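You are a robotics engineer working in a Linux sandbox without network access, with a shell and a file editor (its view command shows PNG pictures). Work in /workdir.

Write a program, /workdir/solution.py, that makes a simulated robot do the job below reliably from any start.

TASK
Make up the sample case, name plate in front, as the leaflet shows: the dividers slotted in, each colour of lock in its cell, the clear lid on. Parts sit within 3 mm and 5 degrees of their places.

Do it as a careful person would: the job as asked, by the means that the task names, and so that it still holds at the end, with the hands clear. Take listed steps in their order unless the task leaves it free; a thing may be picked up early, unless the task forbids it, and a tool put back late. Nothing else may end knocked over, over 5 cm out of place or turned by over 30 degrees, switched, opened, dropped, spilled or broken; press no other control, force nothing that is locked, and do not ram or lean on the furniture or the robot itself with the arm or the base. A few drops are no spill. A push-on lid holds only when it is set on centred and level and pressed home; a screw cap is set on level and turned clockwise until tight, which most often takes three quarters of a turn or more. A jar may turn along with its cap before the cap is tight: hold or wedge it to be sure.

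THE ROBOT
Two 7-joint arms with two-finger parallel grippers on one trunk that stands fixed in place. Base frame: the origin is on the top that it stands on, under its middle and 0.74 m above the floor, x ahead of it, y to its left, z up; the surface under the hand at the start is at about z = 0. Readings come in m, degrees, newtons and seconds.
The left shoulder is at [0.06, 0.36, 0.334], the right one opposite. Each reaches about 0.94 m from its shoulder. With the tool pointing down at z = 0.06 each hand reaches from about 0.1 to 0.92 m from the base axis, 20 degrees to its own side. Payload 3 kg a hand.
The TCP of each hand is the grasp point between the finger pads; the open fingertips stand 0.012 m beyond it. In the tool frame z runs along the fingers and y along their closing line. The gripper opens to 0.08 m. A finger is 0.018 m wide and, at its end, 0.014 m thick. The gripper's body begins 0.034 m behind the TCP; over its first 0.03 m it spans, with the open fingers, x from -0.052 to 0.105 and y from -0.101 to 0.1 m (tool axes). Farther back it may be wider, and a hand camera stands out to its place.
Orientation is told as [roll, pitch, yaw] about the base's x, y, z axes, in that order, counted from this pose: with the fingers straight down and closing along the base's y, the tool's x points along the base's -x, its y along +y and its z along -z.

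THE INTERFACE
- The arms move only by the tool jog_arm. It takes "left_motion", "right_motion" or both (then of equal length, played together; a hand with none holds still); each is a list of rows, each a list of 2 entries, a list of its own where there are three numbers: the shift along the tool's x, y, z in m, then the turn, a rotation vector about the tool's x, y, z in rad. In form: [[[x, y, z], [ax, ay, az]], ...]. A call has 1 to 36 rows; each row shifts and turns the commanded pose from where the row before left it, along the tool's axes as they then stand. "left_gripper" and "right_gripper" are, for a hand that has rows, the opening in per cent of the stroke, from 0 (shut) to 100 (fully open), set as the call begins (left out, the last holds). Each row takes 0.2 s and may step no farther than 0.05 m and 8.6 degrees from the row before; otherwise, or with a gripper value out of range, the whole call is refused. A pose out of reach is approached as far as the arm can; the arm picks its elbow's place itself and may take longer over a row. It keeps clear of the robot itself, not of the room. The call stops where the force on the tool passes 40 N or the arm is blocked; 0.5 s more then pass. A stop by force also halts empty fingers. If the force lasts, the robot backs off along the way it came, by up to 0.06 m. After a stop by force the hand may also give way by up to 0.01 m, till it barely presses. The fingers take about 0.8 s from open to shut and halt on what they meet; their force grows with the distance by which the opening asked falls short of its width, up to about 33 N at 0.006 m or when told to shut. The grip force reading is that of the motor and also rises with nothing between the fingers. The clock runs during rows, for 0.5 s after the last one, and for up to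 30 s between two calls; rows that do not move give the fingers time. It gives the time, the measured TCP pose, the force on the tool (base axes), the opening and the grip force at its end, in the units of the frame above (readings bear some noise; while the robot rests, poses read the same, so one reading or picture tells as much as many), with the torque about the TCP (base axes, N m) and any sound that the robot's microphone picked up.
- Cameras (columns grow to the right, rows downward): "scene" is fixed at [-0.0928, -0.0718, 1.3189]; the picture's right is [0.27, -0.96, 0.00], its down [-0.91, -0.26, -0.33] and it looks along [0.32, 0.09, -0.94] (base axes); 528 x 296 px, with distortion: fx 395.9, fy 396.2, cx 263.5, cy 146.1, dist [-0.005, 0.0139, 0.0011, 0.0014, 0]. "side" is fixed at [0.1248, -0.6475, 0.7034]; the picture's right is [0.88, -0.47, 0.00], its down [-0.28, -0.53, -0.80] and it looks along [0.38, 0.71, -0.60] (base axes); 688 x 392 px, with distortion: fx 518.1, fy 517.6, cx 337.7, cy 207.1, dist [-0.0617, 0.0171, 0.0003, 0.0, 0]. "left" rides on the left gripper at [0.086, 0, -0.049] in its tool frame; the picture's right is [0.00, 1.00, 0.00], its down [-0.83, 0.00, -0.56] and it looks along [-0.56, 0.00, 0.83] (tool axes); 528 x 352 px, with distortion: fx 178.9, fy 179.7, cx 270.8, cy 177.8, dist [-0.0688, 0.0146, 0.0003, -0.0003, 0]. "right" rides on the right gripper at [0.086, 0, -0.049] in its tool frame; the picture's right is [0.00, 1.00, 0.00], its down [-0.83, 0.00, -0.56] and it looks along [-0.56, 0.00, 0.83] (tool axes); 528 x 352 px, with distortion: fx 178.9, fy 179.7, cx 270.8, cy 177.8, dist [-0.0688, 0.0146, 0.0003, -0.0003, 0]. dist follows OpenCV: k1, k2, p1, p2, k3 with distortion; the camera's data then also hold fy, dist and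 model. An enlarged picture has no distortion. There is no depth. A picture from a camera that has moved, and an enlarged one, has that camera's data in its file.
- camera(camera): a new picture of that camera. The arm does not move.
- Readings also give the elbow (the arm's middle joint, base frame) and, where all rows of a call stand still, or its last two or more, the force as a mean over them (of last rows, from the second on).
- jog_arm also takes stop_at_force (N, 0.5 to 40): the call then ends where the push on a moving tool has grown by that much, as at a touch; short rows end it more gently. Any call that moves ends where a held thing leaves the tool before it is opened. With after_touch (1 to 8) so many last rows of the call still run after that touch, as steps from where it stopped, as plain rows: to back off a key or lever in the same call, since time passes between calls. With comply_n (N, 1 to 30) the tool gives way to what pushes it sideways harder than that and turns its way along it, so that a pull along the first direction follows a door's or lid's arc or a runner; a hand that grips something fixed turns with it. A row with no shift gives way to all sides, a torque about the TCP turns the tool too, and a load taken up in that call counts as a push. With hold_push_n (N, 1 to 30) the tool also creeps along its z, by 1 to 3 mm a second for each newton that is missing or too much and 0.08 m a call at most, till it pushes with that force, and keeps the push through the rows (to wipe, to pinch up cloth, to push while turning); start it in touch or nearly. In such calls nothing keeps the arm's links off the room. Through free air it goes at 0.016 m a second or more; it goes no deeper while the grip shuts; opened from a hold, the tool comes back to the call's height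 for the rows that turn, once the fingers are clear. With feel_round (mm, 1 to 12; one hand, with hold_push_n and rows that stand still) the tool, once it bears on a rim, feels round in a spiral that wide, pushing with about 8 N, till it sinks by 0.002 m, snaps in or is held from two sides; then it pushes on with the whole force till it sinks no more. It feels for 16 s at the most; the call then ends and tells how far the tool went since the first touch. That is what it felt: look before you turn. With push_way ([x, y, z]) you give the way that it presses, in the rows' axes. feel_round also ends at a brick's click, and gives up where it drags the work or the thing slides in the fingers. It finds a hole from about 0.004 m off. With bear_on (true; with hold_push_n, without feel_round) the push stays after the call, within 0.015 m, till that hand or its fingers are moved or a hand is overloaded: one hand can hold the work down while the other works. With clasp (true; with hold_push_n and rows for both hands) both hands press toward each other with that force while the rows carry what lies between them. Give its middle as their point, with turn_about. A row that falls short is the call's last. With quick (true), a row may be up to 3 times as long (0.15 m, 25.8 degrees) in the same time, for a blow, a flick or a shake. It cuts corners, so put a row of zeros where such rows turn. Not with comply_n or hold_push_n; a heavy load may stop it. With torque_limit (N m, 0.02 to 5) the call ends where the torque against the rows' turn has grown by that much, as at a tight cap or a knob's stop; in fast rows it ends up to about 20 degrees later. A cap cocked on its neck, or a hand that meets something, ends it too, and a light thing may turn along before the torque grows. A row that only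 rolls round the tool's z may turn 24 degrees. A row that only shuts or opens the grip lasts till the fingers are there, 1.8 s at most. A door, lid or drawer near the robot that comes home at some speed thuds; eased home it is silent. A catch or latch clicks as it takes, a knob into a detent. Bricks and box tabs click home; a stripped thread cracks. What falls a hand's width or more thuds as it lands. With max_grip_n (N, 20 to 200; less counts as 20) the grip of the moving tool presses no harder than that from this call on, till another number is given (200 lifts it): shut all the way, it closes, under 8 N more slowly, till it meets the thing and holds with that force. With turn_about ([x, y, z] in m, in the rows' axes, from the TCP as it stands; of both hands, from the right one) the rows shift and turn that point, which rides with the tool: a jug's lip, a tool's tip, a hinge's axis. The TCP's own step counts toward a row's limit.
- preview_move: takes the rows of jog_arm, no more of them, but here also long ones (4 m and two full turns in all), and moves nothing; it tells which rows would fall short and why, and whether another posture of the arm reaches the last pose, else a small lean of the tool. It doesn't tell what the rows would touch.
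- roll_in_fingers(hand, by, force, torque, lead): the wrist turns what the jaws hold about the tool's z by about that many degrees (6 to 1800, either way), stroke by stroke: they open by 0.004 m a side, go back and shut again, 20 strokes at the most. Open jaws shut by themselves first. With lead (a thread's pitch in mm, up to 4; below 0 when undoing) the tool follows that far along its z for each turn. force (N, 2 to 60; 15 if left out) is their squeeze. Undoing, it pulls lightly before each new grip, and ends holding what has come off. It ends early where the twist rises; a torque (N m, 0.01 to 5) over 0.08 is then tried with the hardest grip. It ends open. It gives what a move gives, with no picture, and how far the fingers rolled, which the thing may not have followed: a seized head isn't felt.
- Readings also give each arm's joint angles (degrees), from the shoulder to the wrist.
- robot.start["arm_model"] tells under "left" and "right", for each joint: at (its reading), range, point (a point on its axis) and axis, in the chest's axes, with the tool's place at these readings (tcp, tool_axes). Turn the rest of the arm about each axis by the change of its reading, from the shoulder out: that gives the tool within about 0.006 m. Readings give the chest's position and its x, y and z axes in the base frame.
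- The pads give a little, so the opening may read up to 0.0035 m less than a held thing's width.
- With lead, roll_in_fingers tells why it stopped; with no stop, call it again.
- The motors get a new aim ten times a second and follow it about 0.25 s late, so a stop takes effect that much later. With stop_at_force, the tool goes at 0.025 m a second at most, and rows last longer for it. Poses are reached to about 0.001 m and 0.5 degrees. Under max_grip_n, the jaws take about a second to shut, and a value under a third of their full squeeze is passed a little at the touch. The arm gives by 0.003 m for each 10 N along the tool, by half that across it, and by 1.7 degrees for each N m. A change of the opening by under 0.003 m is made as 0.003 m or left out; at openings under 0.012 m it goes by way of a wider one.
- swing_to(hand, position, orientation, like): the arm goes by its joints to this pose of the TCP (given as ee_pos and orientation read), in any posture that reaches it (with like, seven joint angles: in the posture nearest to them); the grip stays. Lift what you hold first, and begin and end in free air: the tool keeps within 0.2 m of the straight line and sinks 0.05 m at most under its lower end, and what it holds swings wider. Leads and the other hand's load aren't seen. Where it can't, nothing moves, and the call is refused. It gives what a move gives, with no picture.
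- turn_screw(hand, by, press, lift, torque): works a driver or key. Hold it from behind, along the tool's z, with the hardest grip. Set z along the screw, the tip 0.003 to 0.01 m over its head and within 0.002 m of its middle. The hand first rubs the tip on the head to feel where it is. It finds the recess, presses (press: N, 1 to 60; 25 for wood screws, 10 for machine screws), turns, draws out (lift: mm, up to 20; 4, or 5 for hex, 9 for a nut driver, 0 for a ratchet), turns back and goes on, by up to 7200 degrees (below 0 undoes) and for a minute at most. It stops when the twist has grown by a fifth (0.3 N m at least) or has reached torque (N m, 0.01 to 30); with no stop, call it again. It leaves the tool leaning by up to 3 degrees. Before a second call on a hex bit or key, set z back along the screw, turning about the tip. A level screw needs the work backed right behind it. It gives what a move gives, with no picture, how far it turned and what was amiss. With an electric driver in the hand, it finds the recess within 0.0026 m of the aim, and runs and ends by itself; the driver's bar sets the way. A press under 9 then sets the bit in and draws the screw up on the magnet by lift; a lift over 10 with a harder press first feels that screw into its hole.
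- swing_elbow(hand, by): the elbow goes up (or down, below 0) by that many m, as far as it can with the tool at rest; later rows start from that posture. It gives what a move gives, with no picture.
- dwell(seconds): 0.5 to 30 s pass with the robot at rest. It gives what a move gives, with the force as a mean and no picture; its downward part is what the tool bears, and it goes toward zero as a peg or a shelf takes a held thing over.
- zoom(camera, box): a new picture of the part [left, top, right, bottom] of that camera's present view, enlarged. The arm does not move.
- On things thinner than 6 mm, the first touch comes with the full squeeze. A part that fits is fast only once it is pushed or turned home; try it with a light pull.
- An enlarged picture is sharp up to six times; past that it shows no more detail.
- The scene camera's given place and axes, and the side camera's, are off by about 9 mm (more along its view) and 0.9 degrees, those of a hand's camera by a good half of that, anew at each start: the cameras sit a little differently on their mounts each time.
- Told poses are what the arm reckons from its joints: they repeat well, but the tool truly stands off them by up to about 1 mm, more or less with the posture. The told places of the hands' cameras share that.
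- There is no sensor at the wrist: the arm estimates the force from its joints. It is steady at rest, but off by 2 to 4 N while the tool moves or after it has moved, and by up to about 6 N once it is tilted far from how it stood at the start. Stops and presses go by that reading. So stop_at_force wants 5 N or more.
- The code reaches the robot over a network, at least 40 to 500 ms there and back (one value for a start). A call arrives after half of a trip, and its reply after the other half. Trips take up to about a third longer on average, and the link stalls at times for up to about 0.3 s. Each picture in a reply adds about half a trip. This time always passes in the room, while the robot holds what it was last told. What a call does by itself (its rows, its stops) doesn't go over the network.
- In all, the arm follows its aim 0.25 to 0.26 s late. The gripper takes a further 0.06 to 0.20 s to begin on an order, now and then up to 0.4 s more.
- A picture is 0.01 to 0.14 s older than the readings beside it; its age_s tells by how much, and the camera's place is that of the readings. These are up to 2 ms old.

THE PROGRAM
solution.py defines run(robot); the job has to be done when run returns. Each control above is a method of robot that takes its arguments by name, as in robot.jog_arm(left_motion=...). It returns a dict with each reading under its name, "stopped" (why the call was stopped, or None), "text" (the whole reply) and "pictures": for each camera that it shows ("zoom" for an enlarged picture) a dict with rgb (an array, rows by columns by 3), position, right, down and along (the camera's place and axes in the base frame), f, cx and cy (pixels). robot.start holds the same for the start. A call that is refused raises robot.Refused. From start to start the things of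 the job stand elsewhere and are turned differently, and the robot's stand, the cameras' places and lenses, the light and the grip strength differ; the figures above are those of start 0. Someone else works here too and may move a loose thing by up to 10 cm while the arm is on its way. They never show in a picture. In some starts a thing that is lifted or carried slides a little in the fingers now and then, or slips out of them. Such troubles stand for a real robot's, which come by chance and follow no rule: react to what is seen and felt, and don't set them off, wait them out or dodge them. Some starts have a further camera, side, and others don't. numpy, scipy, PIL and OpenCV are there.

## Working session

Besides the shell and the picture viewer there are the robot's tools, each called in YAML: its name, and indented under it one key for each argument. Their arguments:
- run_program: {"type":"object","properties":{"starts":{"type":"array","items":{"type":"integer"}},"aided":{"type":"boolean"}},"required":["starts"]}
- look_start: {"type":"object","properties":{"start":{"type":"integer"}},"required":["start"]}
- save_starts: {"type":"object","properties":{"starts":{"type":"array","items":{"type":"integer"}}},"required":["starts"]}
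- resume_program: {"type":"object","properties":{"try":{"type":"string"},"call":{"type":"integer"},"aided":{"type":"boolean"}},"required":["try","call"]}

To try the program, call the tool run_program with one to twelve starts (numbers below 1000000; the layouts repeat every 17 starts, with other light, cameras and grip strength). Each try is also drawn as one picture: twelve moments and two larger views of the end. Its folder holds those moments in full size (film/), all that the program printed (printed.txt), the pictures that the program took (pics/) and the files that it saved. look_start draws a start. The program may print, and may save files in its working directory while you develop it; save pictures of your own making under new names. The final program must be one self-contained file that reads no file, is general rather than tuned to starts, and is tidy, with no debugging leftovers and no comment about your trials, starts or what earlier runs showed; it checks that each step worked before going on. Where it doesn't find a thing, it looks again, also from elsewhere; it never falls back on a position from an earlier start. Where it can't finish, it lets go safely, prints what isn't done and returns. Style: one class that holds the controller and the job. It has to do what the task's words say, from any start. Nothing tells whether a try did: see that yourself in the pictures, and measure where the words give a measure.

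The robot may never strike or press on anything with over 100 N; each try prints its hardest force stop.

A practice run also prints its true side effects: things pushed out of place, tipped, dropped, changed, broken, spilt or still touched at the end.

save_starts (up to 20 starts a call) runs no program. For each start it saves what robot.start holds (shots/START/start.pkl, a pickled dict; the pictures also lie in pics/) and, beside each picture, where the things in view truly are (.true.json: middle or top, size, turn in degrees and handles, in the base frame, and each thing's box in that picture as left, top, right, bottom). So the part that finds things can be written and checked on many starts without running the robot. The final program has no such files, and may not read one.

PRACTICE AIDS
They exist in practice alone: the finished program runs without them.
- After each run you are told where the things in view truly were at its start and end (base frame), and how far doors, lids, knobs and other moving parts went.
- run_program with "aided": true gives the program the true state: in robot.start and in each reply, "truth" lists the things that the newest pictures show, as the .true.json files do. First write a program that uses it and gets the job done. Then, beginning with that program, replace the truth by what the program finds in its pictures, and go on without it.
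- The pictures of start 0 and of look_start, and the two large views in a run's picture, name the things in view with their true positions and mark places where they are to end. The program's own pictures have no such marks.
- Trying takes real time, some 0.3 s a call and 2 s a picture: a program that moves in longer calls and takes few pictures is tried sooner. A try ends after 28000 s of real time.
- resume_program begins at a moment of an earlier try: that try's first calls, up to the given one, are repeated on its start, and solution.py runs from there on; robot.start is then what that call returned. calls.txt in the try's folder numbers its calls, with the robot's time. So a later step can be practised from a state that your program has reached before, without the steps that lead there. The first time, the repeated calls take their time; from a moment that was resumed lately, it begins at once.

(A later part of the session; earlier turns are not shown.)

```bash
cd /workdir && sed -n 1,520p src/job.py
```

```text
# ---------------------------------------------------------------- places in the case

def cell(index):
    return frame(ROW_OFFSET * (1 if index < 4 else -1), SLOT_PITCH * (1.5 - index % 4), FLOOR)


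def seat(index):
    """Half the length and the pose of a divider: the long one, then the short ones."""
    if index == 0:
        return LONG, frame(0, 0, FLOOR, 90)
    return SHORT, frame(0, SLOT_PITCH * (2 - index), FLOOR)


def lock_holds():
    return [frame(-0.0035, 0, FINGERTIP + 0.0055, yaw) for yaw in (0, 180)]


def divider_box(half):
    return [[(-half, -STRIP, 0), (half, STRIP, STRIP_TOP)]]


def facing_like(pose, other):
    """Of the two ways round of a symmetric thing, the one nearer to the other pose."""
    return pose if pose[:3, 0] @ other[:3, 0] >= 0 else pose @ frame(yaw=180)


def patch(pose, half, z=0.0):
    return place(pose, [(x * half[0], y * half[1], z) for x in (1, -1) for y in (1, -1)])


def gap(pose, boxes, points):
    """The least distance from boxes at that pose to the points; below 0 within them."""
    local, boxes = place(inv(pose), points)[:, None], np.asarray(boxes)
    outside = np.maximum(boxes[:, 0] - local, local - boxes[:, 1])
    return np.min(outside.max(2), initial=1.0)


class SampleCaseJob:
    """The controller of both arms, and the job. A step that fails raises RuntimeError."""

    def __init__(self, robot):
        self.robot = robot
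        self.troubles = RuntimeError, ValueError, cv2.error, robot.Refused
        self.state = dict(robot.start)
        self.hand = "right"
        self.aim = {hand: self.pose(hand) for hand in SIDE}
        self.mount, self.white, self.balked = {}, {}, []
        self.load = None
        self.case = self.case_home = self.lid = self.rack = self.leaflet = None
        self.facing = frame()
        self.locks, self.taken_at = {}, {}
        self.placed = set()

    # ------------------------------------------------------------ moving

    def pose(self, hand=None):
        hand = hand or self.hand
        roll, pitch, yaw = self.state[f"{hand}_orientation"]
        return frame(*self.state[f"{hand}_ee_pos"], yaw, pitch, roll)

    def opening(self):
        return self.state[f"{self.hand}_opening"]

    def follow(self, poses, opening=None, rest=0, **options):
        """Leads the hand through the poses; tells whether nothing stopped it."""
        hand, poses = self.hand, poses + poses[-1:] * rest
        if opening is not None:
            options[f"{hand}_gripper"] = float(opening / STROKE * 100)
        for first in range(0, len(poses), 36):
            rows = []
            for pose in poses[first:first + 36]:
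                step, self.aim[hand] = inv(self.aim[hand]) @ pose, pose
                turn = Rotation.from_matrix(step[:3, :3]).as_rotvec()
                rows.append([(step[:3, 3] * TO_TOOL).tolist(), (turn * TO_TOOL).tolist()])
            self.state.update(self.robot.jog_arm(**{f"{hand}_motion": rows}, **options))
            if self.state["stopped"]:
                self.state.update(self.robot.dwell(seconds=1.0), stopped=self.state["stopped"])
                self.aim[hand] = self.pose()
                break
        if self.load and self.opening() < max(EMPTY, self.load.width - 0.005):
            self.load = None
            raise RuntimeError("it slipped out of the fingers")
        return not self.state["stopped"]

    def move(self, target, step=0.02, **options):
        return self.follow(straight(self.aim[self.hand], target, step), **options)

    def feel(self, target, force=8.0, step=0.003):
        """Moves gently until a touch; tells how far above the target the hand ends.

        The force is only an estimate, so an early touch counts when it comes again.
        """
        height = np.inf
        for _ in range(4):
            self.move(target, step, stop_at_force=force)
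            before, height = height, self.pose()[2, 3] - target[2, 3]
            if height < 0.0035 or before - height < 0.0015:
                break
        return height

    def fingers(self, opening):
        self.follow([self.aim[self.hand]], opening, rest=4)

    def cruise(self):
        return self.load.cruise if self.load else CRUISE

    def rise(self):
        aim = self.aim[self.hand]
        if aim[2, 3] < self.cruise() - 0.001:
            self.move(raised(aim, self.cruise() - aim[2, 3]), 0.008)

    def arrive(self, target, tolerance=0.0004, slack=0.004):
        """Takes out what is left between the hand and the target after a move."""
        for _ in range(3):
            if near(self.pose(), target, tolerance, 750 * tolerance):
                return
            self.aim[self.hand] = self.pose()
            self.move(target, 0.01, rest=2)
        if not near(self.pose(), target, 0.004, 2.5):
            self.aim[self.hand] = self.pose()
        if not near(self.pose(), target, slack, 625 * slack):
            self.balked.append((self.hand, target))
            raise RuntimeError(f"the {self.hand} hand does not get there")

    def travel(self, target, opening=None, slack=0.004):
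        """Up, across clear of the shoulder and the leaflets, and down to the target."""
        hand, start = self.hand, self.aim[self.hand]
        stations = []
        if norm((target - start)[:2, 3]) > 0.015 or apart(start, target)[1] > 10:
            a, b = polar(hand, start), polar(hand, target)
            a[2], b[2] = max(a[2], self.cruise()), max(b[2], self.cruise())
            count = int(max(apart(start, target)[0] / (0.025 if self.load else 0.035),
                            abs(b - a)[[1, 3, 4, 5]].sum() / 7.5)) + 2
            line = np.linspace(start[:2, 3], target[:2, 3], count)
            course = np.linspace(a, b, count)
            upright = np.sin(np.linspace(0, np.pi, count)) * abs(b - a)[3] / 90
            course[:, 4:] *= np.maximum(1 - upright, 0)[:, None]
            for spot, (widest, _, *rest) in zip(line, course):
                radius, bearing = polar(hand, frame(*spot))[:2]
                station = from_polar(hand, max(radius, min(widest, 0.42)), bearing, *rest)
                while self.leaflet_gap(station) < 0.015:
                    station = frame(-0.004 * (station[2, 3] > 0.1), 0, 0.003) @ station
                stations.append(station)
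        stations = [start] + stations + [target]
        poses = [pose for a, b in zip(stations, stations[1:])
                 for pose in straight(a, b, 0.012 if a is start or b is target else 0.045)]
        if not self.follow(poses, opening, rest=3):
            self.balked.append((hand, target))
            raise RuntimeError(f"the {hand} hand was stopped: {self.state['stopped']}")
        self.arrive(target, 0.0025, slack)

    def leaflet_gap(self, pose):
        """How far a hand at that pose, with what it holds, stays in front of the leaflets."""
        if self.leaflet is None:
            return 1.0
        points = np.vstack([HAND_OUTLINE, self.load.outline]) if self.load else HAND_OUTLINE
        x, _, z = place(inv(self.leaflet) @ pose, points).T
        return np.min(np.minimum(LEAFLET_SLOPE * z, LEAFLET_DEPTH) - x)

    def strain(self, hand, pose):
        """Zero where the hand is at ease; grows toward its limits and the robot's own body."""
        palm, wrist = pose @ frame(z=0.1), pose @ frame(z=0.21)
        radii = polar(hand, palm)[0], polar(hand, wrist)[0]
        twist = abs(polar(hand, pose)[3] - WRIST_MIDDLE)
        points, other = place(pose, HAND_OUTLINE)[:, :2], SHOULDER * [1, -SIDE[hand]]
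        excess = [0.32 - min(radii), max(radii) - 0.8, (twist - 140) / 600,
                  0.06 - points[:, 0].min(), 0.12 - wrist[0, 3],
                  0.085 - norm(points - other, axis=1).min(), 0.185 - norm(wrist[:2, 3] - other)]
        excess += [0.03 for which, where in self.balked
                   if which == hand and near(pose, where, 0.05, 18)]
        return np.maximum(excess, 0).sum()

    def choose(self, options, poses_of=lambda pose: [pose]):
        """Takes the hand, and gives the option, that suit best; earlier options win a tie."""
        def cost(choice):
            hand, rank = choice
            strain = max(self.strain(hand, pose) for pose in poses_of(options[rank]))
            return strain + 0.004 * (hand != self.hand) + 0.002 * rank / len(options)

        hands = [self.hand] if self.load or self.hand not in self.mount else list(self.mount)
        hand, rank = min(itertools.product(hands, range(len(options))), key=cost)
        self.use(hand)
        return options[rank]

    def use(self, hand):
        if hand != self.hand:
            self.park()
            self.hand = hand
            self.swing(*READY)

    def swing(self, radius, bearing, z):
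        """Goes by the joints to a place in free air, with the elbow up and a little outward."""
        hand, side = self.hand, SIDE[self.hand]
        pose = from_polar(hand, radius, side * bearing, z, 0, 0, 0)
        self.state.update(self.robot.swing_to(
            hand=hand, position=pose[:3, 3].tolist(), orientation=[0, 0, side * bearing],
            like=[side * (bearing + 25), 10, side * -25, 130, 0, 40, 0]))
        self.aim[hand] = self.pose() if self.state["stopped"] else pose

    def unwind(self):
        """Takes out the lean that the elbow gathers as the hand goes to and fro."""
        radius, bearing, z = READY
        self.rise()
        self.travel(from_polar(self.hand, radius, SIDE[self.hand] * bearing, z, 0, 0, 0), slack=1.0)
        self.swing(*READY)

    def park(self):
        if self.pose()[2, 3] < 0.22:
            self.unwind()
        self.swing(*PARKED)

    # ------------------------------------------------------------ holding

    def grasp(self, grip, width, outline, cruise=CRUISE):
        """Goes down to the grip and shuts on a thing of that width and outline."""
        above = raised(grip, self.aim[self.hand][2, 3] - grip[2, 3] - 0.006)
        self.move(above, 0.004, rest=1)
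        self.arrive(above, 0.0006)
        if self.feel(grip, step=0.004) > 0.0025:
            raise RuntimeError("the fingers met something on the way down")
        self.fingers(0.0)
        if not max(EMPTY, width - 0.005) < self.opening() < width + 0.003:
            raise RuntimeError("the fingers did not get hold of it")
        self.carry(width, outline, cruise, self.pose())

    def carry(self, width, outline, cruise, origin):
        self.load = SimpleNamespace(width=width, outline=place(inv(self.pose()), outline),
                                    cruise=cruise, origin=origin)

    def release(self, play=0.006):
        width, self.load = self.load.width, None
        self.fingers(width + play)
        self.rise()

    def let_go(self):
        """Sets what is held down where it was taken, or else below, and lifts the hand."""
        origin = self.load.origin if self.load else None
        with suppress(*self.troubles):
            if origin is not None:
                self.rise()
                self.travel(raised(origin, 0.025))
                self.arrive(raised(origin, 0.014))
        with suppress(*self.troubles):
            if self.load and origin is not None:
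                self.feel(raised(self.aim[self.hand], (origin - self.aim[self.hand])[2, 3]))
        with suppress(*self.troubles):
            if self.load or (self.opening() > EMPTY and self.pose()[2, 3] < HOVER - 0.003):
                self.load = None
                self.fingers(min(STROKE, self.opening() + 0.006))
            self.rise()

    def slide(self, touch, end):
        """Leads a thing along under shut fingertips; tells whether they got down onto it."""
        self.travel(raised(touch, 0.035), 0.0)
        self.arrive(raised(touch, 0.031), 0.0005)
        down = self.feel(raised(touch, 0.002)) < 0.002
        if down and self.move(raised(touch, -PRESS), 0.0015, stop_at_force=25):
            if self.move(raised(end, -PRESS), 0.003, stop_at_force=20, rest=2):
                lag = frame(*(end - self.pose())[:2, 3])
                self.move(lag @ raised(end, -PRESS), 0.003, stop_at_force=20, rest=2)
            self.move(raised(self.pose(), -PRESS), rest=1)
        self.rise()
        return down

    def brush(self, path):
        """Leads shut fingertips gently down to the path and along it."""
        self.travel(level(path[0], max(HOVER, path[0][2, 3] + 0.015)), 0.0)
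        going = self.feel(path[0]) < 0.002
        for pose in path[1:]:
            going = going and self.move(pose, 0.002, stop_at_force=16)
        self.rise()

    # ------------------------------------------------------------ looking

    def look(self, points):
        """An enlarged picture of the points by the hand's camera, with the table's grey as 1."""
        hand, mount = self.hand, self.mount.get(self.hand, CAMERA)
        lens = self.robot.start["pictures"][hand]
        size = np.array(lens["rgb"].shape[1::-1], float)
        pixels = np.clip(project(SimpleNamespace(eye=self.pose() @ mount, f=lens["f"], centre=(
            lens["cx"], lens["cy"])), points), 0, size)
        extent = size * np.clip((np.ptp(pixels, axis=0) / size).max(), 1 / 6, 1)
        corner = np.clip((pixels.min(0) + pixels.max(0) - extent) / 2, 0, size - extent)
        box = np.r_[corner, np.minimum(corner + extent, size)].tolist()
        picture = self.robot.zoom(camera=hand, box=box)["pictures"]["zoom"]
        rgb = np.asarray(picture["rgb"], np.float32)
        rgb = rgb / self.white.setdefault(hand, table_colour(rgb))
        _, saturation, value = hsv(rgb)
        grey = (saturation < 0.1) & (value > 0.5)
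        if grey.mean() > 0.08:
            rgb = rgb / np.median(rgb[grey], 0)
        pose = self.pose()
        axes = np.transpose([picture[name] for name in ("right", "down", "along")])
        pose[:3, :3] = Rotation.from_matrix(axes @ CAMERA[:3, :3].T).as_matrix()
        return SimpleNamespace(rgb=rgb, hand=pose, eye=pose @ mount, f=picture["f"],
                               centre=np.array([picture["cx"], picture["cy"]]),
                               screens=[(pose, hand_boxes(self.opening()))])

    def look_down(self, pose, height, half, subject=None):
        """A picture straight down from above the pose, of a patch round it or the subject."""
        above = [level(pose, height) @ frame(yaw=yaw, pitch=34.25) @ frame(*-CAMERA[:3, 3])
                 for yaw in (0, 180, 90, -90)]
        self.travel(self.choose([p for p in above if self.leaflet_gap(p) > 0.015]
                                or [max(above, key=self.leaflet_gap)]), 0.0, slack=0.035)
        view = self.look(patch(level(pose) if subject is None else subject, half))
        view.area = pose[:2, 3], half[0]
        return view

    def search(self, name, find, last, height=0.26, half=(0.15, 0.2)):
        """Looks where the thing was last seen, then from elsewhere, till find gives it."""
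        spots = [(frame(*spot), 0.42, (0.28, 0.36)) for spot in LOOKOUTS]
        if last is not None:
            spots.sort(key=lambda spot: apart(spot[0], last)[0])
            spots = [(last, height, half), (level(last), 0.3, (0.2, 0.26))] + spots
        for spot, height, half in spots:
            found = find(self.look_down(spot, height, half))
            if found is not None:
                return found
        raise RuntimeError(f"the {name} is nowhere to be seen")

    def see_case(self, view):
        pose, share = find_case(view, 0 if self.hand in self.mount else 0.014)
        if share < 0.55:
            return None
        self.case = facing_like(level(pose), self.facing)
        return self.case

    def refit_case(self, view):
        """Measures the case anew near its known place; tells whether it still stands there."""
        pose, share = fit_case(view, self.case, on_table(0.008, 3), on_table(0, 0, 0.002))
        if share < 0.5:
            return False
        before, self.case = self.case, level(pose)
        return apart(before, self.case)[0] < 0.005

    def case_screens(self, dividers):
        return [(self.case, case_walls())] + [(self.case @ goal, divider_box(half))
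                                              for half, goal in map(seat, dividers)]

    def inspect(self, picture):
        """A picture, by the given means, in which the case has just been measured."""
        for _ in range(4):
            view = picture()
            if self.refit_case(view):
                return view
            self.search("case", self.see_case, self.case, 0.32, (0.22, 0.28))
        raise RuntimeError("the case cannot be measured")

    def top_view(self, spot=np.eye(4), height=0.24):
        half = np.add(CASE, 0.03)
        return self.inspect(lambda: self.look_down(self.case @ spot, height, half, self.case))

    def slanted_view(self, yaws, back, margin):
        self.travel(self.choose([self.case @ frame(yaw=yaw) @ frame(-back, 0, 0.135)
                                 for yaw in yaws]), STROKE)
        return self.look(patch(self.case, np.add(CASE, margin), 0.03))

    def calibrate(self):
        """Finds from three sides of the case how the hand's camera sits, and the name plate."""
        self.search("case", self.see_case, self.case, 0.32, (0.22, 0.28))
        self.case = facing_like(self.case, frame())
        if self.case_home is None:
            self.case_home = self.case
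        views, poses = [], []
        for yaws in ((0, 35, -35), (90, -90, 125, -125), (180, 145, -145)):
            stands = [self.case @ frame(yaw=yaw) @ frame(-back, 0, 0.14)
                      for yaw in yaws for back in (0.04, 0.02, 0.0)]
            self.travel(self.choose(stands), STROKE)
            views.append(self.look(patch(self.case, np.add(CASE, 0.035), 0.03)))
            pose, share = fit_case(views[-1], self.case, on_table(0.03, 2, 0.016),
                                   [0, 0, 0, 2, 2, 0])
            if share < 0.5:
                raise RuntimeError("the case is not where it was")
            poses.append(pose)
        mount, case, misfit = solve_mount(views, poses)
        if misfit > 1.2:
            raise RuntimeError("the views of the case do not agree")
        plates = [max(plate_seen(view, pose @ frame(yaw=yaw)) for view, pose in zip(views, poses))
                  for yaw in (0, 180)]
        self.mount[self.hand] = mount
        self.case = self.facing = case @ frame(yaw=180 * (plates[1] > max(plates[0], 0.2)))

    def calibrate_hand(self, hand):
        self.use(hand)
        self.calibrate()

    def survey(self):
        """Finds the leaflets, and notes where the parts lie."""
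        views = [self.look_down(frame(*spot), 0.42, (0.3, 0.36)) for spot in LOOKOUTS[:2]]
        self.leaflet = find_leaflet(*views)
        if self.leaflet is None:
            self.leaflet = self.search("leaflet", find_leaflet, None)
        self.see_rack(LONG, *views)
        self.see_lid(*views)
        for colour in PLAN:
            self.see_lock(colour, *views)

    def bare_table(self, view):
        """The view with the case and the leaflets left out."""
        case = [[(-CASE[0] - 0.002, -CASE[1] - 0.002, 0), (*np.add(CASE, 0.002), CASE_TOP)]]
        screens = [(self.case, case), (self.leaflet, [[(0.04, -2, 0), (2, 2, 0.03)]])]
        return SimpleNamespace(**{**vars(view), "screens": view.screens + screens})

    def see_rack(self, half, *views):
        """The rack's dividers, if one of that half length is among them."""
        found, merit = best_of(find_rack(self.bare_table(view)) for view in views)
        if not merit or half not in [size for size, _ in found[1]]:
            return None
        self.rack = facing_like(found[0], frame())
        return found[1]

    def see_lid(self, *views):
        pose, share = best_of(map(find_lid, views))
        if share < 0.55:
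            return None
        self.lid = pose
        return pose

    def see_lock(self, colour, *views):
        pose, merit = best_of(find_lock(self.bare_table(view), colour) for view in views)
        if merit < (0.6 if colour == "black" else 0.47):
            return None
        self.locks[colour] = pose
        return views[0]

    # ------------------------------------------------------------ the case

    def case_goal(self):
        """Where the case should go to face the front with room round it; None if it does."""
        spot, yaw = self.case[:2, 3], yaw_of(self.case)
        if norm(spot) > 0.2 and abs(yaw) < 32:
            return None
        home = self.case_home[:2, 3] * max(1.0, 0.23 / norm(self.case_home[:2, 3]))
        while norm(spot) < 0.22:
            spot = spot + 0.1 * (home - spot)
        return frame(*spot, yaw=yaw if abs(yaw) < 32 else 0)

    def set_case(self):
        """Turns and slides the case by its walls, a stretch at a time."""
        for _ in range(8):
            if self.case_goal() is None:
                return
            self.top_view()
            goal = self.case_goal()
            if goal is None:
                return
            path = straight(self.case, goal, 0.004)
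            path = path[:int(np.ceil(len(path) / (apart(self.case, goal)[1] // 65 + 1)))]
            walls = [frame(side * (CASE[0] - 0.005), SLOT_PITCH / 2, CASE_TOP, yaw + 90)
                     for side in (1, -1) for yaw in (0, 180)]
            walls += [frame(ROW_OFFSET, side * (CASE[1] - 0.005), CASE_TOP, yaw)
                      for side in (1, -1) for yaw in (0, 180)]
            hold = self.choose(walls, lambda wall: [path[k] @ wall for k in (0, len(path) // 2, -1)])
            self.travel(raised(self.case @ hold, 0.03), 0.022)
            self.grasp(self.case @ hold, 0.010, patch(self.case, CASE))
            self.load.origin = None
            self.follow([pose @ hold for pose in path], stop_at_force=20)
            self.release(0.008)
            self.case = self.facing = level(self.pose() @ inv(hold))
        raise RuntimeError("the case does not go where it should")

    def hover_at_case(self, hover):
        """Brings the loaded hand to that pose in the case's frame, wherever the case is now."""
        for _ in range(5):
            if self.case_goal() is not None:
                raise RuntimeError("the case has been moved out of the way")
            self.travel(self.case @ hover)
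            if self.refit_case(self.look(patch(self.case, np.add(CASE, 0.01), 0.03))):
                return
            for ahead, height in ((0.03, 0.13), (-0.03, 0.18), (0.08, 0.26)):
                self.travel(level(self.case @ hover, height) @ frame(ahead))
                view = self.look(patch(self.case, (0.25, 0.25)))
                view.area = self.case[:2, 3], 0.14
                if self.see_case(view) is not None:
                    break
        raise RuntimeError("the case cannot be measured")

    # ------------------------------------------------------------ the dividers

    def take_divider(self, half, strip, hold):
        """Grips a standing divider; gives its pose in the hand."""
        self.travel(raised(strip @ hold, 0.032), 0.014)
        view = self.look(patch(strip, (half + 0.012, 0.02), STRIP_TOP))
        seen, share = fit_divider(view, half, strip, on_table(0.005, 3))
        if share < 0.45 or apart(seen, strip)[0] > 0.005:
            raise RuntimeError("the divider is not where it was")
        self.grasp(seen @ hold, 2 * STRIP, patch(seen, (half, STRIP)))
        x, _, z = (inv(self.pose()) @ seen)[:3, 3]
        return frame(x, 0, z)

    def draw_rack(self, dividers, distance):
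        """Draws the rack away from the leaflets by its nearest divider."""
        half, strip = max(dividers, key=lambda divider: self.leaflet_gap(divider[1]))
        hold, pull = frame(z=STRIP_TOP - 0.003), frame(*-distance * self.leaflet[:3, 0])
        if self.leaflet_gap(strip @ hold) < 0.002:
            raise RuntimeError("the rack stands too near the leaflet")
        strip = self.choose([strip, strip @ frame(yaw=180)], lambda s: [s @ hold, pull @ s @ hold])
        self.take_divider(half, strip, hold)
        self.load.origin = None
        self.move(pull @ self.aim[self.hand], 0.003, stop_at_force=14)
        self.release(0.009)
        self.rack = pull @ self.rack

    def fetch_divider(self, half, goal):
        """Lifts a divider from the rack; gives its pose in the hand and its way in the case."""
        hold = frame(0.0775 - half, 0, STRIP_TOP - 0.002)
        for _ in range(3):
            dividers = self.search("divider", partial(self.see_rack, half), self.rack,
                                   0.25, (0.1, 0.15))
            strip = max((pose for size, pose in dividers if size == half), key=self.leaflet_gap)
            ways = [(strip @ frame(yaw=a), goal @ frame(yaw=b)) for b in (0, 180) for a in (0, 180)]
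            strip, way = self.choose(ways, lambda w: [w[0] @ hold, self.case @ w[1] @ hold])
            room = self.leaflet_gap(strip @ hold)
            if room > 0.005:
                held = self.take_divider(half, strip, hold)
                self.rise()
                return held, way
            self.draw_rack(dividers, 0.011 - room)
        raise RuntimeError("the rack does not come clear of the leaflet")
```

```bash
cd /workdir && sed -n 520,850p src/job.py; cat src/exp.py src/exp_drop.py src/dev.py
```

```text
        raise RuntimeError("the rack does not come clear of the leaflet")

    def slot_divider(self, index):
        half, goal = seat(index)
        if index not in self.placed:
            held, goal = self.fetch_divider(half, goal)
            self.placed.add(index)
            self.insert_divider(half, held, goal)
        self.check_divider(index)

    def insert_divider(self, half, held, goal):
        for _ in range(4):
            self.hover_at_case(level(goal @ inv(held), CRUISE))
            view = self.look(patch(self.pose() @ frame(-0.05), (0.042, 0.01)))
            seen, share = fit(view, divider_outline(half), view.hand @ held,
                              [0.012, 0.001, 0, 0, 0, 0], pale(view), [0, 0, 0, 0.3, 0, 0.5])
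            if share > 0.6:
                held = level(inv(view.hand) @ seen, held[2, 3])
            target = self.case @ goal @ inv(held)
            self.move(raised(target, 0.035), 0.004, rest=1)
            self.arrive(raised(target, 0.035))
            if self.feel(raised(target, -0.002), 9.0) < 0.009:
                self.release()
                return
            self.rise()
        raise RuntimeError("the divider does not go into its slots")

    def check_divider(self, index):
        """Sees whether the divider sits on the floor, and presses down an end that does not."""
        half, goal = seat(index)
        for _ in range(4):
            view = self.inspect(lambda: self.slanted_view((-45, 45, -135, 135), 0.03, 0.012))
            view.screens += self.case_screens(range(index))
            seen, share = fit(view, divider_outline(half), self.case @ goal,
                              [0.002, 0, 0.014, 0, 5, 0], pale(view))
            if share < 0.35:
                self.placed.discard(index)
                raise RuntimeError("the divider is not in its slots")
            heights = place(inv(self.case @ goal) @ seen, [(-half, 0, 0), (half, 0, 0)])[:, 2]
            if heights.max() < 0.003:
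                return
            top = frame((half - 0.025) * (2 * heights.argmax() - 1), 0, STRIP_TOP + FINGERTIP)
            press = self.choose([self.case @ goal @ top @ frame(yaw=yaw) for yaw in (0, 180)])
            self.travel(raised(press, 0.03), 0.0)
            height = self.feel(raised(press, -0.003), 14.0, 0.002) - 0.003
            self.rise()
            if abs(height) < 0.0015:
                return
        raise RuntimeError("the divider does not go down")

    # ------------------------------------------------------------ the locks

    def room_for_grip(self, lock, things):
        """What the fingers and the hand have to spare at a lock, for both ways round."""
        return [min(gap(lock @ hold, hand_boxes(0.036), things),
                    self.leaflet_gap(lock @ hold) - 0.005) for hold in lock_holds()]

    def make_room(self, lock, top, things):
        """Slides and turns a lock on the table to where the fingers get round it."""
        free = min(gap(lock, LOCK_FOOTPRINT, things), 0.003) - 0.0005
        x, y, z = place(lock, (LOCK_MIDDLE, 0, top))
        shifts = [(0, 0)] + [frame(yaw=way)[:2, 0] * distance for way in range(0, 360, 30)
                             for distance in (0.008, 0.016, 0.026, 0.04)]
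        manners = [(turn, frame(z=FINGERTIP)) for turn in range(-60, 61, 15)]
        manners += [(0, frame(-0.005, pitch=-14) @ frame(0.008, 0, FINGERTIP))]
        plans = []
        for (dx, dy), (turn, hand) in itertools.product(shifts, manners):
            touch, end = frame(x, y, z, -turn / 2) @ hand, frame(x + dx, y + dy, z, turn / 2) @ hand
            if min(self.leaflet_gap(touch), self.leaflet_gap(end)) > 0.003:
                goal = end @ inv(touch) @ lock
                shoves = any(gap(pose, LOCK_FOOTPRINT, things) < free
                             for pose in straight(lock, goal, 0.01)[::-2])
                room = min(max(self.room_for_grip(goal, things)), 0.005)
                effort = 0.03 * np.hypot(dx, dy) + 2e-5 * abs(turn) + 2e-4 * tilt_of(hand)
                plans.append((room - effort - 0.01 * shoves, touch, end))
        if not plans:
            raise RuntimeError("there is no room to take hold of the lock")
        _, touch, end = max(plans, key=lambda plan: plan[0])
        self.choose([touch], lambda _: [touch, end])
        return end @ inv(touch) @ lock if self.slide(touch, end) else lock

    def topple(self, lock, things):
        """Tips over a lock that stands on its side, toward where there is more room."""
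        def room(side):
            return gap(lock @ frame(0, side * 0.023), LOCK_FOOTPRINT, things)

        arc = ((-0.014, 0.013), (0.001, LOCK_SIDE_TOP), (0.018, LOCK_SIDE_TOP))
        paths = [[lock @ frame(LOCK_MIDDLE, side * (y - lead), z + FINGERTIP, yaw) for y, z in arc]
                 for side in sorted((1, -1), key=room, reverse=True)
                 for yaw, lead in ((90, 0.009), (-90, 0.009), (0, 0.014), (180, 0.014))]
        paths = [path for path in paths if min(map(self.leaflet_gap, path)) > 0.002]
        if not paths:
            raise RuntimeError("the lock stands too near the leaflet")
        self.brush(self.choose(paths, lambda path: path))

    def free_lock(self, colour):
        """Gets the lock to lie flat with room round it; gives its pose and the holds that fit."""
        for tries_left in range(5, -1, -1):
            view = self.search(f"{colour} lock", partial(self.see_lock, colour),
                               frame(*self.locks[colour][:2, 3]) if colour in self.locks else None,
                               0.22, (0.085, 0.12))
            standing = tilt_of(self.locks[colour]) > 45
            lock = self.locks[colour] @ inv(ON_SIDE if standing else frame())
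            if norm((view.eye - lock)[:2, 3]) > 0.02 and tries_left:
                continue
            things = np.vstack([things_round(view, lock),
                                place(self.case, rectangle(CASE, CASE_TOP)[:, :3])])
            rooms = self.room_for_grip(lock, things)
            if max(rooms) <= 0 and tries_left:
                top = LOCK_SIDE_TOP if standing else LOCK_TOP
                self.locks[colour] = self.make_room(lock, top, things)
            elif standing:
                self.topple(lock, things)
            else:
                return lock, [hold for hold, room in zip(lock_holds(), rooms)
                              if room >= min(0, max(rooms))]
        raise RuntimeError("the lock stands on its side")

    def fetch_lock(self, colour, goal):
        """Lifts the lock from the table; gives its pose in the hand."""
        lock, holds = self.free_lock(colour)
        hold = self.choose(holds, lambda hold: [lock @ hold, self.case @ goal @ hold])
        if self.leaflet_gap(lock @ hold) < 0:
            raise RuntimeError("the lock lies too near the leaflet")
        self.travel(level(lock @ hold, HOVER), 0.036)
        seen, share = fit(self.look(patch(lock, (0.04, 0.03), 0.01)), lock_model, lock,
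                          on_table(0.004, 5))
        if share < 0.42 or apart(seen, lock)[0] > 0.004:
            raise RuntimeError("the lock is not where it was")
        self.grasp(seen @ hold, 2 * LOCK_HALF_WIDTH.max(), patch(seen, (0.024, 0.014)))
        self.taken_at[colour] = self.pose()
        x, _, z = (inv(self.pose()) @ seen)[:3, 3]
        self.rise()
        return frame(x, 0, z, yaw_of(hold))

    def fish_out(self, colour):
        """Takes a lock that has fallen into the case back out; tells whether it is out."""
        spot = frame()
        for _ in range(2):
            middle = colour_patch(self.top_view(spot), self.case, RIM, colour)
            if middle is None:
                return True
            spot = frame(*middle[:2], LEDGE + FINGERTIP)
        grip = self.choose([self.case @ spot @ frame(yaw=yaw) for yaw in (0, 180)],
                           lambda grip: [grip, self.taken_at[colour]])
        for opening in (0.042, 0.026):
            self.travel(raised(grip, 0.03), opening)
            self.feel(grip)
            self.fingers(0.0)
            if self.opening() > 0.006:
                origin = level(self.taken_at[colour], self.pose()[2, 3] - FLOOR)
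                self.carry(self.opening(), patch(level(grip), (0.02, 0.014)), 0.105, origin)
                self.let_go()
                self.brush([level(origin, 0.045) @ frame(x) for x in (0.03, -0.02)])
                return True
        return False

    def lay_lock(self, index):
        colour, goal = PLAN[index], cell(index) @ frame(-0.0006)
        if colour not in self.placed and (colour not in self.taken_at or self.fish_out(colour)):
            self.insert_lock(index, self.fetch_lock(colour, goal), goal)
        self.placed.add(colour)
        self.centre_lock(index)

    def insert_lock(self, index, held, goal):
        """Lowers the lock into its cell as far as the fingers go, and lets go of it."""
        self.hover_at_case(level(goal @ inv(held), CRUISE))
        view = self.look(patch(self.pose() @ held, (0.04, 0.03), 0.01))
        seen, share = fit(view, lock_model, view.hand @ held, [0.009, 0, 0, 0, 0, 0],
                          loose=[0, 0.001, 0.002, 0, 4, 0])
        if share > 0.6:
            held[0, 3] = (inv(view.hand) @ seen)[0, 3]
        rest = LEDGE if index % 4 in (1, 2) else CASE_TOP + 0.001
        target = self.case @ level(goal @ inv(held), rest + FINGERTIP + 0.0005)
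        self.move(raised(target, 0.006), 0.005, rest=1)
        self.arrive(raised(target, 0.006))
        self.feel(target, step=0.002)
        self.release(0.004)

    def centre_lock(self, index):
        """Nudges the lock until it lies flat and straight in the middle of its cell."""
        felt_flat = False
        for count in range(10):
            self.top_view(cell(index), 0.21)
            goal = self.case @ cell(index)
            view = self.look(patch(goal, (0.04, 0.03), LOCK_TOP))
            middle = colour_patch(view, goal, (0.036, 0.026), PLAN[index])
            if middle is None:
                break
            view.screens += self.case_screens(range(4))
            lock, share = fit_lock_in_cell(view, goal)
            flat = share > (0.45 if felt_flat else 0.72)
            if flat and near(lock, goal, *((0.0014, 2) if count < 5 else (0.002, 3.2))):
                return
            felt_flat = (flat and self.nudge(lock, goal)) or self.tip_in(index, middle)
            if count >= 2 and not felt_flat:
                break
        self.placed.discard(PLAN[index])
        raise RuntimeError(f"the {PLAN[index]} lock does not lie flat in the middle of its cell")

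    def nudge(self, lock, goal):
        """Slides a lock by that slope of its back which faces away from the goal."""
        ahead, aside, _ = place(inv(goal) @ lock, (LOCK_MIDDLE, 0, 0))
        along = np.clip(LOCK_MIDDLE + 3 * (ahead - LOCK_MIDDLE), -0.007, 0.002)
        spot = frame(along, -aside / 2, LOCK_TOP + FINGERTIP)
        spot = self.choose([spot, spot @ frame(yaw=180)], lambda spot: [goal @ spot])
        return self.slide(lock @ spot, goal @ spot)

    def tip_in(self, index, middle):
        """Brushes a lock off the wall or divider that it leans on; tells whether it went down."""
        lean = middle[:2] - [2 * LOCK_MIDDLE, 0]
        side = np.sign(lean) * (abs(lean) == abs(lean).max())
        inside_rim = abs(side) @ [0.0255, 0.0115]
        over_rim = any(abs(cell(index)[:2, 3] + side * 0.05) > (0.056, 0.079))
        high, low = (CASE_TOP + 0.001, CASE_TOP - 0.002) if over_rim else [LEDGE + 0.0015] * 2
        path = [level(self.case @ cell(index) @ frame(*side * out), z + FINGERTIP) for out, z in (
            (0.05, high), (inside_rim, high), (inside_rim - 0.002, low), (inside_rim - 0.012, low))]
        turn = self.choose([frame(), frame(yaw=180)], lambda turn: [path[0] @ turn])
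        self.brush([pose @ turn for pose in path])
        press = self.case @ cell(index) @ frame(LOCK_MIDDLE, 0, LOCK_TOP + FINGERTIP) @ turn
        return self.slide(press, press)

    def check_locks(self):
        for index in range(len(PLAN)):
            self.lay_lock(index)

    # ------------------------------------------------------------ the lid

    def close_lid(self):
        lid = self.lid_on_case() if "lid" in self.placed else None
        if lid is None:
            self.check_locks()
            lid = self.search("lid", self.see_lid, self.lid)
        for _ in range(3):
            self.put_lid(lid)
            lid = self.lid_on_case()
            if lid is None:
                raise RuntimeError("the lid is not on the case")
            if near(lid, self.case @ frame(z=LEDGE), 0.0017, 2):
                return
        raise RuntimeError("the lid does not sit in the middle")

    def lid_on_case(self):
        view = self.top_view()
        lid, share = fit_lid(view, raised(self.case, LEDGE), on_table(0.01, 4))
        knob = plan_view(view, brass(view), lid[:2, 3], 0.007, LEDGE + KNOB_TOP, 0.001)[0].mean()
        return lid if share + knob / 4 > 0.62 else None

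    def draw_lid(self, lid):
        """Draws the lid a little toward the middle of the table, by a corner."""
        way = np.subtract(LOOKOUTS[2], lid[:2, 3])
        touch = self.choose([frame(*corner, yaw) for yaw in range(-90, 181, 45) for corner in
                             patch(lid, np.subtract(LID, 0.025), LID_TOP + FINGERTIP)])
        self.slide(touch, frame(*0.02 * way / norm(way)) @ touch)

    def put_lid(self, lid):
        ways = [(frame(0, 0, KNOB_TOP - low, yaw, lean), frame(z=LEDGE, yaw=turn))
                for lean, low in ((0, 0.005), (20, 0.003), (33, 0.002))
                for yaw in (0, 180, 30, -30, 150, -150, 60, -60, 120, -120, 90, -90)
                for turn in (0, 180)]
        ways = [way for way in ways if self.leaflet_gap(lid @ way[0]) > 0.005] or ways
        hold, goal = self.choose(ways, lambda way: [lid @ way[0], self.case @ way[1] @ way[0]])
        if self.strain(self.hand, lid @ hold) > 0.008:
            self.draw_lid(lid)
            raise RuntimeError("the lid's knob was out of reach")
        self.travel(raised(lid @ hold, 0.045), 0.04)
        seen, share = fit_lid(self.look(patch(lid, np.add(LID, 0.01))), lid, on_table(0.005, 2))
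        if share < 0.35 or apart(seen, lid)[0] > 0.005:
            raise RuntimeError("the lid is not where it was")
        self.grasp(seen @ hold, 0.022, patch(seen, LID), LID_CRUISE)
        held = inv(hold)
        self.rise()
        self.placed.add("lid")
        for _ in range(3):
            self.hover_at_case(level(goal @ inv(held), self.cruise()))
            view = self.look(patch(self.pose() @ held, np.add(LID, 0.01)))
            seen, share = fit_held_lid(view, held)
            if share > 0.55:
                held = seen
            target = self.case @ goal @ inv(held)
            if place(target, HAND_OUTLINE)[:, 2].min() < 0.015 or self.leaflet_gap(target) < 0:
                raise RuntimeError("the lid has tilted too far in the fingers")
            self.move(raised(target, 0.06), 0.01)
            self.move(raised(target, 0.011), 0.005, rest=1)
            self.arrive(raised(target, 0.011))
            if self.feel(raised(target, -0.003), 10.0, 0.002) < 0.006:
                self.release(0.012)
                return
            self.rise()
        raise RuntimeError("the lid does not go down onto the case")

    # ------------------------------------------------------------ the job

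    def attempt(self, name, step, *arguments):
        for _ in range(10):
            try:
                if self.leaflet is not None:
                    self.unwind()
                    self.set_case()
                step(*arguments)
                return True
            except self.troubles as trouble:
                print(f"{name}: {trouble}")
                self.let_go()
        return False

    def run(self):
        steps = [(f"set up the {hand} camera", self.calibrate_hand, hand)
                 for hand in ("left", "right")]
        steps += [("look over the table", self.survey)]
        steps += [(f"slot in divider {index + 1}", self.slot_divider, index) for index in range(4)]
        steps += [(f"lay in the {colour} lock", self.lay_lock, index)
                  for index, colour in enumerate(PLAN)]
        steps += [("put the lid on", self.close_lid)]
        while steps and self.attempt(*steps[0]):
            steps.pop(0)
        with suppress(*self.troubles):
            self.park()
        left_over = ", ".join(step[0] for step in steps)
        print(f"Not done: {left_over}." if left_over else "The case is made up.")


def run(robot):
    SampleCaseJob(robot).run()

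def run(robot):
    j = SampleCaseJob(_R(robot)); _J.append(j)
    if 'left' not in robot.start.get('pictures', {}): j.robot.start = dict(robot.start, pictures={h: robot.camera(camera=h)['pictures'][h] for h in SIDE})
    j.state.update(robot.dwell(seconds=.5)); j.aim = {h: j.pose(h) for h in SIDE}
    j.calibrate_hand('left'); j.calibrate_hand('right'); j.survey()
    P = ((.48, -.023, 180), (.405, -.075, -7), (.47, -.19, 111), (.407, .05, 27), (.385, -.183, 39), (.48, -.116, 195), (.412, -.014, 13), (.48, .061, 200))
    for c, p in zip(PLAN, P):
        j.taken_at[c] = frame(p[0], p[1], .0175, p[2] - 180 * (p[2] > 170))
        j.unwind()
        try: r = j.fish_out(c)
        except RuntimeError as e: r = e; j.let_go()
        j.look_down(frame(.35, -.05), .35, (.25, .3))
        t = [t for t in j.robot.truth if t['name'] == c + ' sample lock']
        print(c, r, round(j.state['clock']), t and (t[0]['centre'], t[0]['tilt']))

def run(robot):
    j = SampleCaseJob(_R(robot)); _J.append(j)
    if 'left' not in robot.start.get('pictures', {}): j.robot.start = dict(robot.start, pictures={h: robot.camera(camera=h)['pictures'][h] for h in SIDE})
    j.state.update(robot.dwell(seconds=.5)); j.aim = {h: j.pose(h) for h in SIDE}
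    j.calibrate_hand('left'); j.calibrate_hand('right'); j.survey()
    rng = np.random.default_rng(_SEED)
    for i, c in enumerate(PLAN):
        j.unwind()
        held = j.fetch_lock(c, cell(i))
        at = frame(rng.uniform(.005, .06) * (1 if i < 4 else -1), SLOT_PITCH * (i % 4 - 1.5) + rng.uniform(-.022, .022), 0, rng.uniform(-25, 25))
        j.travel(j.case @ level(at @ inv(held), CRUISE)); j.release(.03)
        j.top_view()
        t = [t for t in j.robot.truth if t['name'] == c + ' sample lock'][0]
        print(c, round(j.state['clock']), _dif(frame(), at)[[0, 1, 5]], place(inv(j.case), t['centre']) * 1000, t['tilt'], t['foot_top_z'])
_SEED = 1


# ---- development hooks (not part of the final program)
import pickle as _pk, sys as _sys, traceback as _tb
_L = open("dev.txt", "w"); _V = []; _T = {}; _J = []
np.set_printoptions(precision=1, suppress=True, linewidth=200)
def _log(*a): print(f"[{len(_V)-1} t{_J[0].state['clock']:.0f}]", *a, file=_L, flush=True)
def _dif(a, b):
    d = inv(a) @ b; return np.r_[d[:3, 3] * 1000, Rotation.from_matrix(d[:3, :3]).as_rotvec(degrees=True)]
def _who():
    f = _sys._getframe(2); n = []
    while f:
        if 'self' in f.f_locals and isinstance(f.f_locals['self'], SampleCaseJob) and not f.f_code.co_name.startswith(('<', '_')): n.append(f.f_code.co_name)
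        f = f.f_back
    return '<'.join(n[:3])
class _R:
    def __init__(s, r): s.r = r; s.truth = None
    def __getattr__(s, k): return getattr(s.r, k)
    def zoom(s, **k):
        o = s.r.zoom(**k); s.truth = o.get('truth'); s.raw = o['pictures']['zoom']['rgb']; return o
    def jog_arm(s, **k):
        o = s.r.jog_arm(**k)
        if o['stopped']: _log('STOP', _who(), o['stopped'][:110], o[_J[0].hand + '_ee_pos'], o[_J[0].hand + '_contact_force'], o[_J[0].hand + '_opening'])
        for key in o:
            if 'sound' in key and o[key]: _log('SOUND', o[key])
        return o
def _wrap(name, after):
    f = getattr(SampleCaseJob, name)
    def _g(self, *a, **k):
        r = f(self, *a, **k); after(self, r, *a); return r
    setattr(SampleCaseJob, name, _g)
def _look(self, v, *a):
    d = dict(vars(v)); rgb = d.pop('rgb'); d['gain'] = rgb.mean((0, 1), dtype=float) / np.mean(self.robot.raw, (0, 1)); d.update(tag=_who(), side=self.hand, truth=self.robot.truth, case=self.case, screens=list(v.screens), fits=[]); _V.append(d)
    _pk.dump(_V, open('views.pkl', 'wb'))
_wrap('look', _look)
_wrap('feel', lambda s, r, *a: _log('feel', _who(), f'{r*1000:.1f}', _dif(a[0], s.pose()), s.state[s.hand + '_contact_force']))
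_wrap('grasp', lambda s, r, *a: _log('grasp', s.hand, _dif(a[0], s.pose()), s.opening(), s.state[s.hand + '_joint angles']))
_wrap('slide', lambda s, r, *a: _log('slide', _dif(a[0], a[1])))
_wrap('calibrate', lambda s, r, *a: _log('mount', s.hand, _dif(CAMERA, s.mount[s.hand]), _dif(frame(), s.case)))
_wrap('attempt', lambda s, r, *a: _log('STEP', a[0], r))
_wrap('let_go', lambda s, r, *a: _log('TROUBLE', str(_sys.exc_info()[1])[:60], s.hand, (_dif(frame(), s.balked[-1][1]), _dif(s.balked[-1][1], s.pose()), s.state[s.hand + '_joint angles']) if 'hand' in str(_sys.exc_info()[1]) else ''))
_fit = fit
def fit(view, model, pose, spread, shade=None, loose=0):
    p, q = _fit(view, model, pose, spread, shade, loose); w = _who()
    if not w.startswith(('see_', 'centre_lock')) and model is not case_outline and model.__name__ != 'rows':
        e = ''; key = {case_model: 'sample case', lid_model: 'case lid', lock_model: 'sample lock'}.get(model, 'g divider|t divider')
        c = place(p, (0, 0, {case_model: .019, lid_model: .0115, lock_model: .009}.get(model, .012)))
        T = [t for t in _V[-1]['truth'] or [] if any(k in t['name'] for k in key.split('|'))]
        if T:
            t = min(T, key=lambda t: norm(t['centre'] - c)); e = f"err {(c - t['centre']) * 1000} {wrap(yaw_of(p) - t['yaw'], 90):.1f} tilt {t['tilt']}"
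        _log('fit', w, key[-7:], _dif(pose, p), f'{q:.2f}', e); _V[-1]['fits'].append((key, pose, p, q, drawn(view, model, p)[1]))
    return p, q
_flic = fit_lock_in_cell
def fit_lock_in_cell(view, cell):
    p, q = _flic(view, cell); c = place(p, (0, 0, .009)); e = ''; T = [t for t in _V[-1]['truth'] or [] if 'sample lock' in t['name']]
    if T: t = min(T, key=lambda t: norm(t['centre'] - c)); e = f"{t['name'][:3]} err {(c - t['centre']) * 1000} {wrap(yaw_of(p) - t['yaw'] - 90):.1f} tilt {t['tilt']}"
    _log('cell', _dif(cell, p)[[0, 1, 5]], f'{q:.2f}', e); _V[-1]['fits'].append(('sample lock', cell, p, q, drawn(view, lock_model, p)[1])); return p, q
def _finder(name, show):
    f = globals()[name]
    def g(*a, **k):
        r = f(*a, **k); _log(name, show(r, *a)); return r
    globals()[name] = g
_xy = lambda p: None if p is None else _dif(frame(), p)[[0, 1, 5]]
_finder('find_case', lambda r, *a: f'{_xy(r[0])} {r[1]:.2f}'); _finder('find_lid', lambda r, *a: f'{_xy(r[0])} {r[1]:.2f}')
_finder('find_rack', lambda r, *a: f'{r[0] and _xy(r[0][0])} {r[1]:.2f}'); _finder('find_leaflet', lambda r, *a: _xy(r))
_finder('find_lock', lambda r, *a: f'{a[1]} {_xy(r[0])} {r[1]:.2f}' + ' SIDE' * int(r[0] is not None and tilt_of(r[0]) > 45)); _finder('colour_patch', lambda r, *a: r is not None and r[:2] * 1000); _finder('solve_mount', lambda r, *a: round(r[2], 2))
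def run(robot):
    j = SampleCaseJob(_R(robot)); _J.append(j)
    if '_ONLY' in globals():
        import re as _re
        if 'left' not in robot.start.get('pictures', {}): j.robot.start = dict(robot.start, pictures={h: robot.camera(camera=h)['pictures'][h] for h in SIDE})
        j.state.update(robot.dwell(seconds=.5)); j.aim = {h: j.pose(h) for h in SIDE}
        _a = j.attempt; j.placed |= _DONE; j.taken_at.update(globals().get('_TAKEN', {})); j.attempt = lambda n, *a: _a(n, *a) if _re.search('camera|table|' + _ONLY, n) else True
    try: j.run()
    finally: _pk.dump(_V, open('views.pkl', 'wb'))
    if j.robot.truth:
        T = j.robot.truth; c = [t for t in T if t['name'] == 'sample case']
        if c:
            C = frame(*c[0]['centre'][:2], 0, c[0]['yaw'] + 90) @ frame(.0005); o = []
            for t in T:
                p = inv(C) @ frame(*t.get('centre', (0, 0, 0)), t.get('yaw', 0) + 90); n = t['name']
                if 'sample lock' in n: G = [cell(PLAN.index(n.split()[0])) @ frame(z=.009)]
                elif n.endswith('divider'): G = [seat(k)[1] @ frame(z=.012, yaw=90) for k in range(4)]
                elif 'case lid' in n: G = [frame(z=LEDGE + .0115)]
                else: continue
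                d = min((_dif(g, p if 'lock' in n else facing_like(p, g)) for g in G), key=norm); o.append((n[:3], round(norm(d[:3]), 1), round(abs(d[5])), t['tilt'], round(d[0], 1), round(d[1], 1)))
            print(len(o), 'worst mm', max(k[1] for k in o), 'deg', max(k[2] for k in o), 'tilt', max(k[3] for k in o)); _log('END', [tuple(map(str, k)) for k in o])
_finder('fit_held_lid', lambda r, *a: f'{_dif(frame(), r[0] @ inv(a[1]))} {r[1]:.2f}')
```

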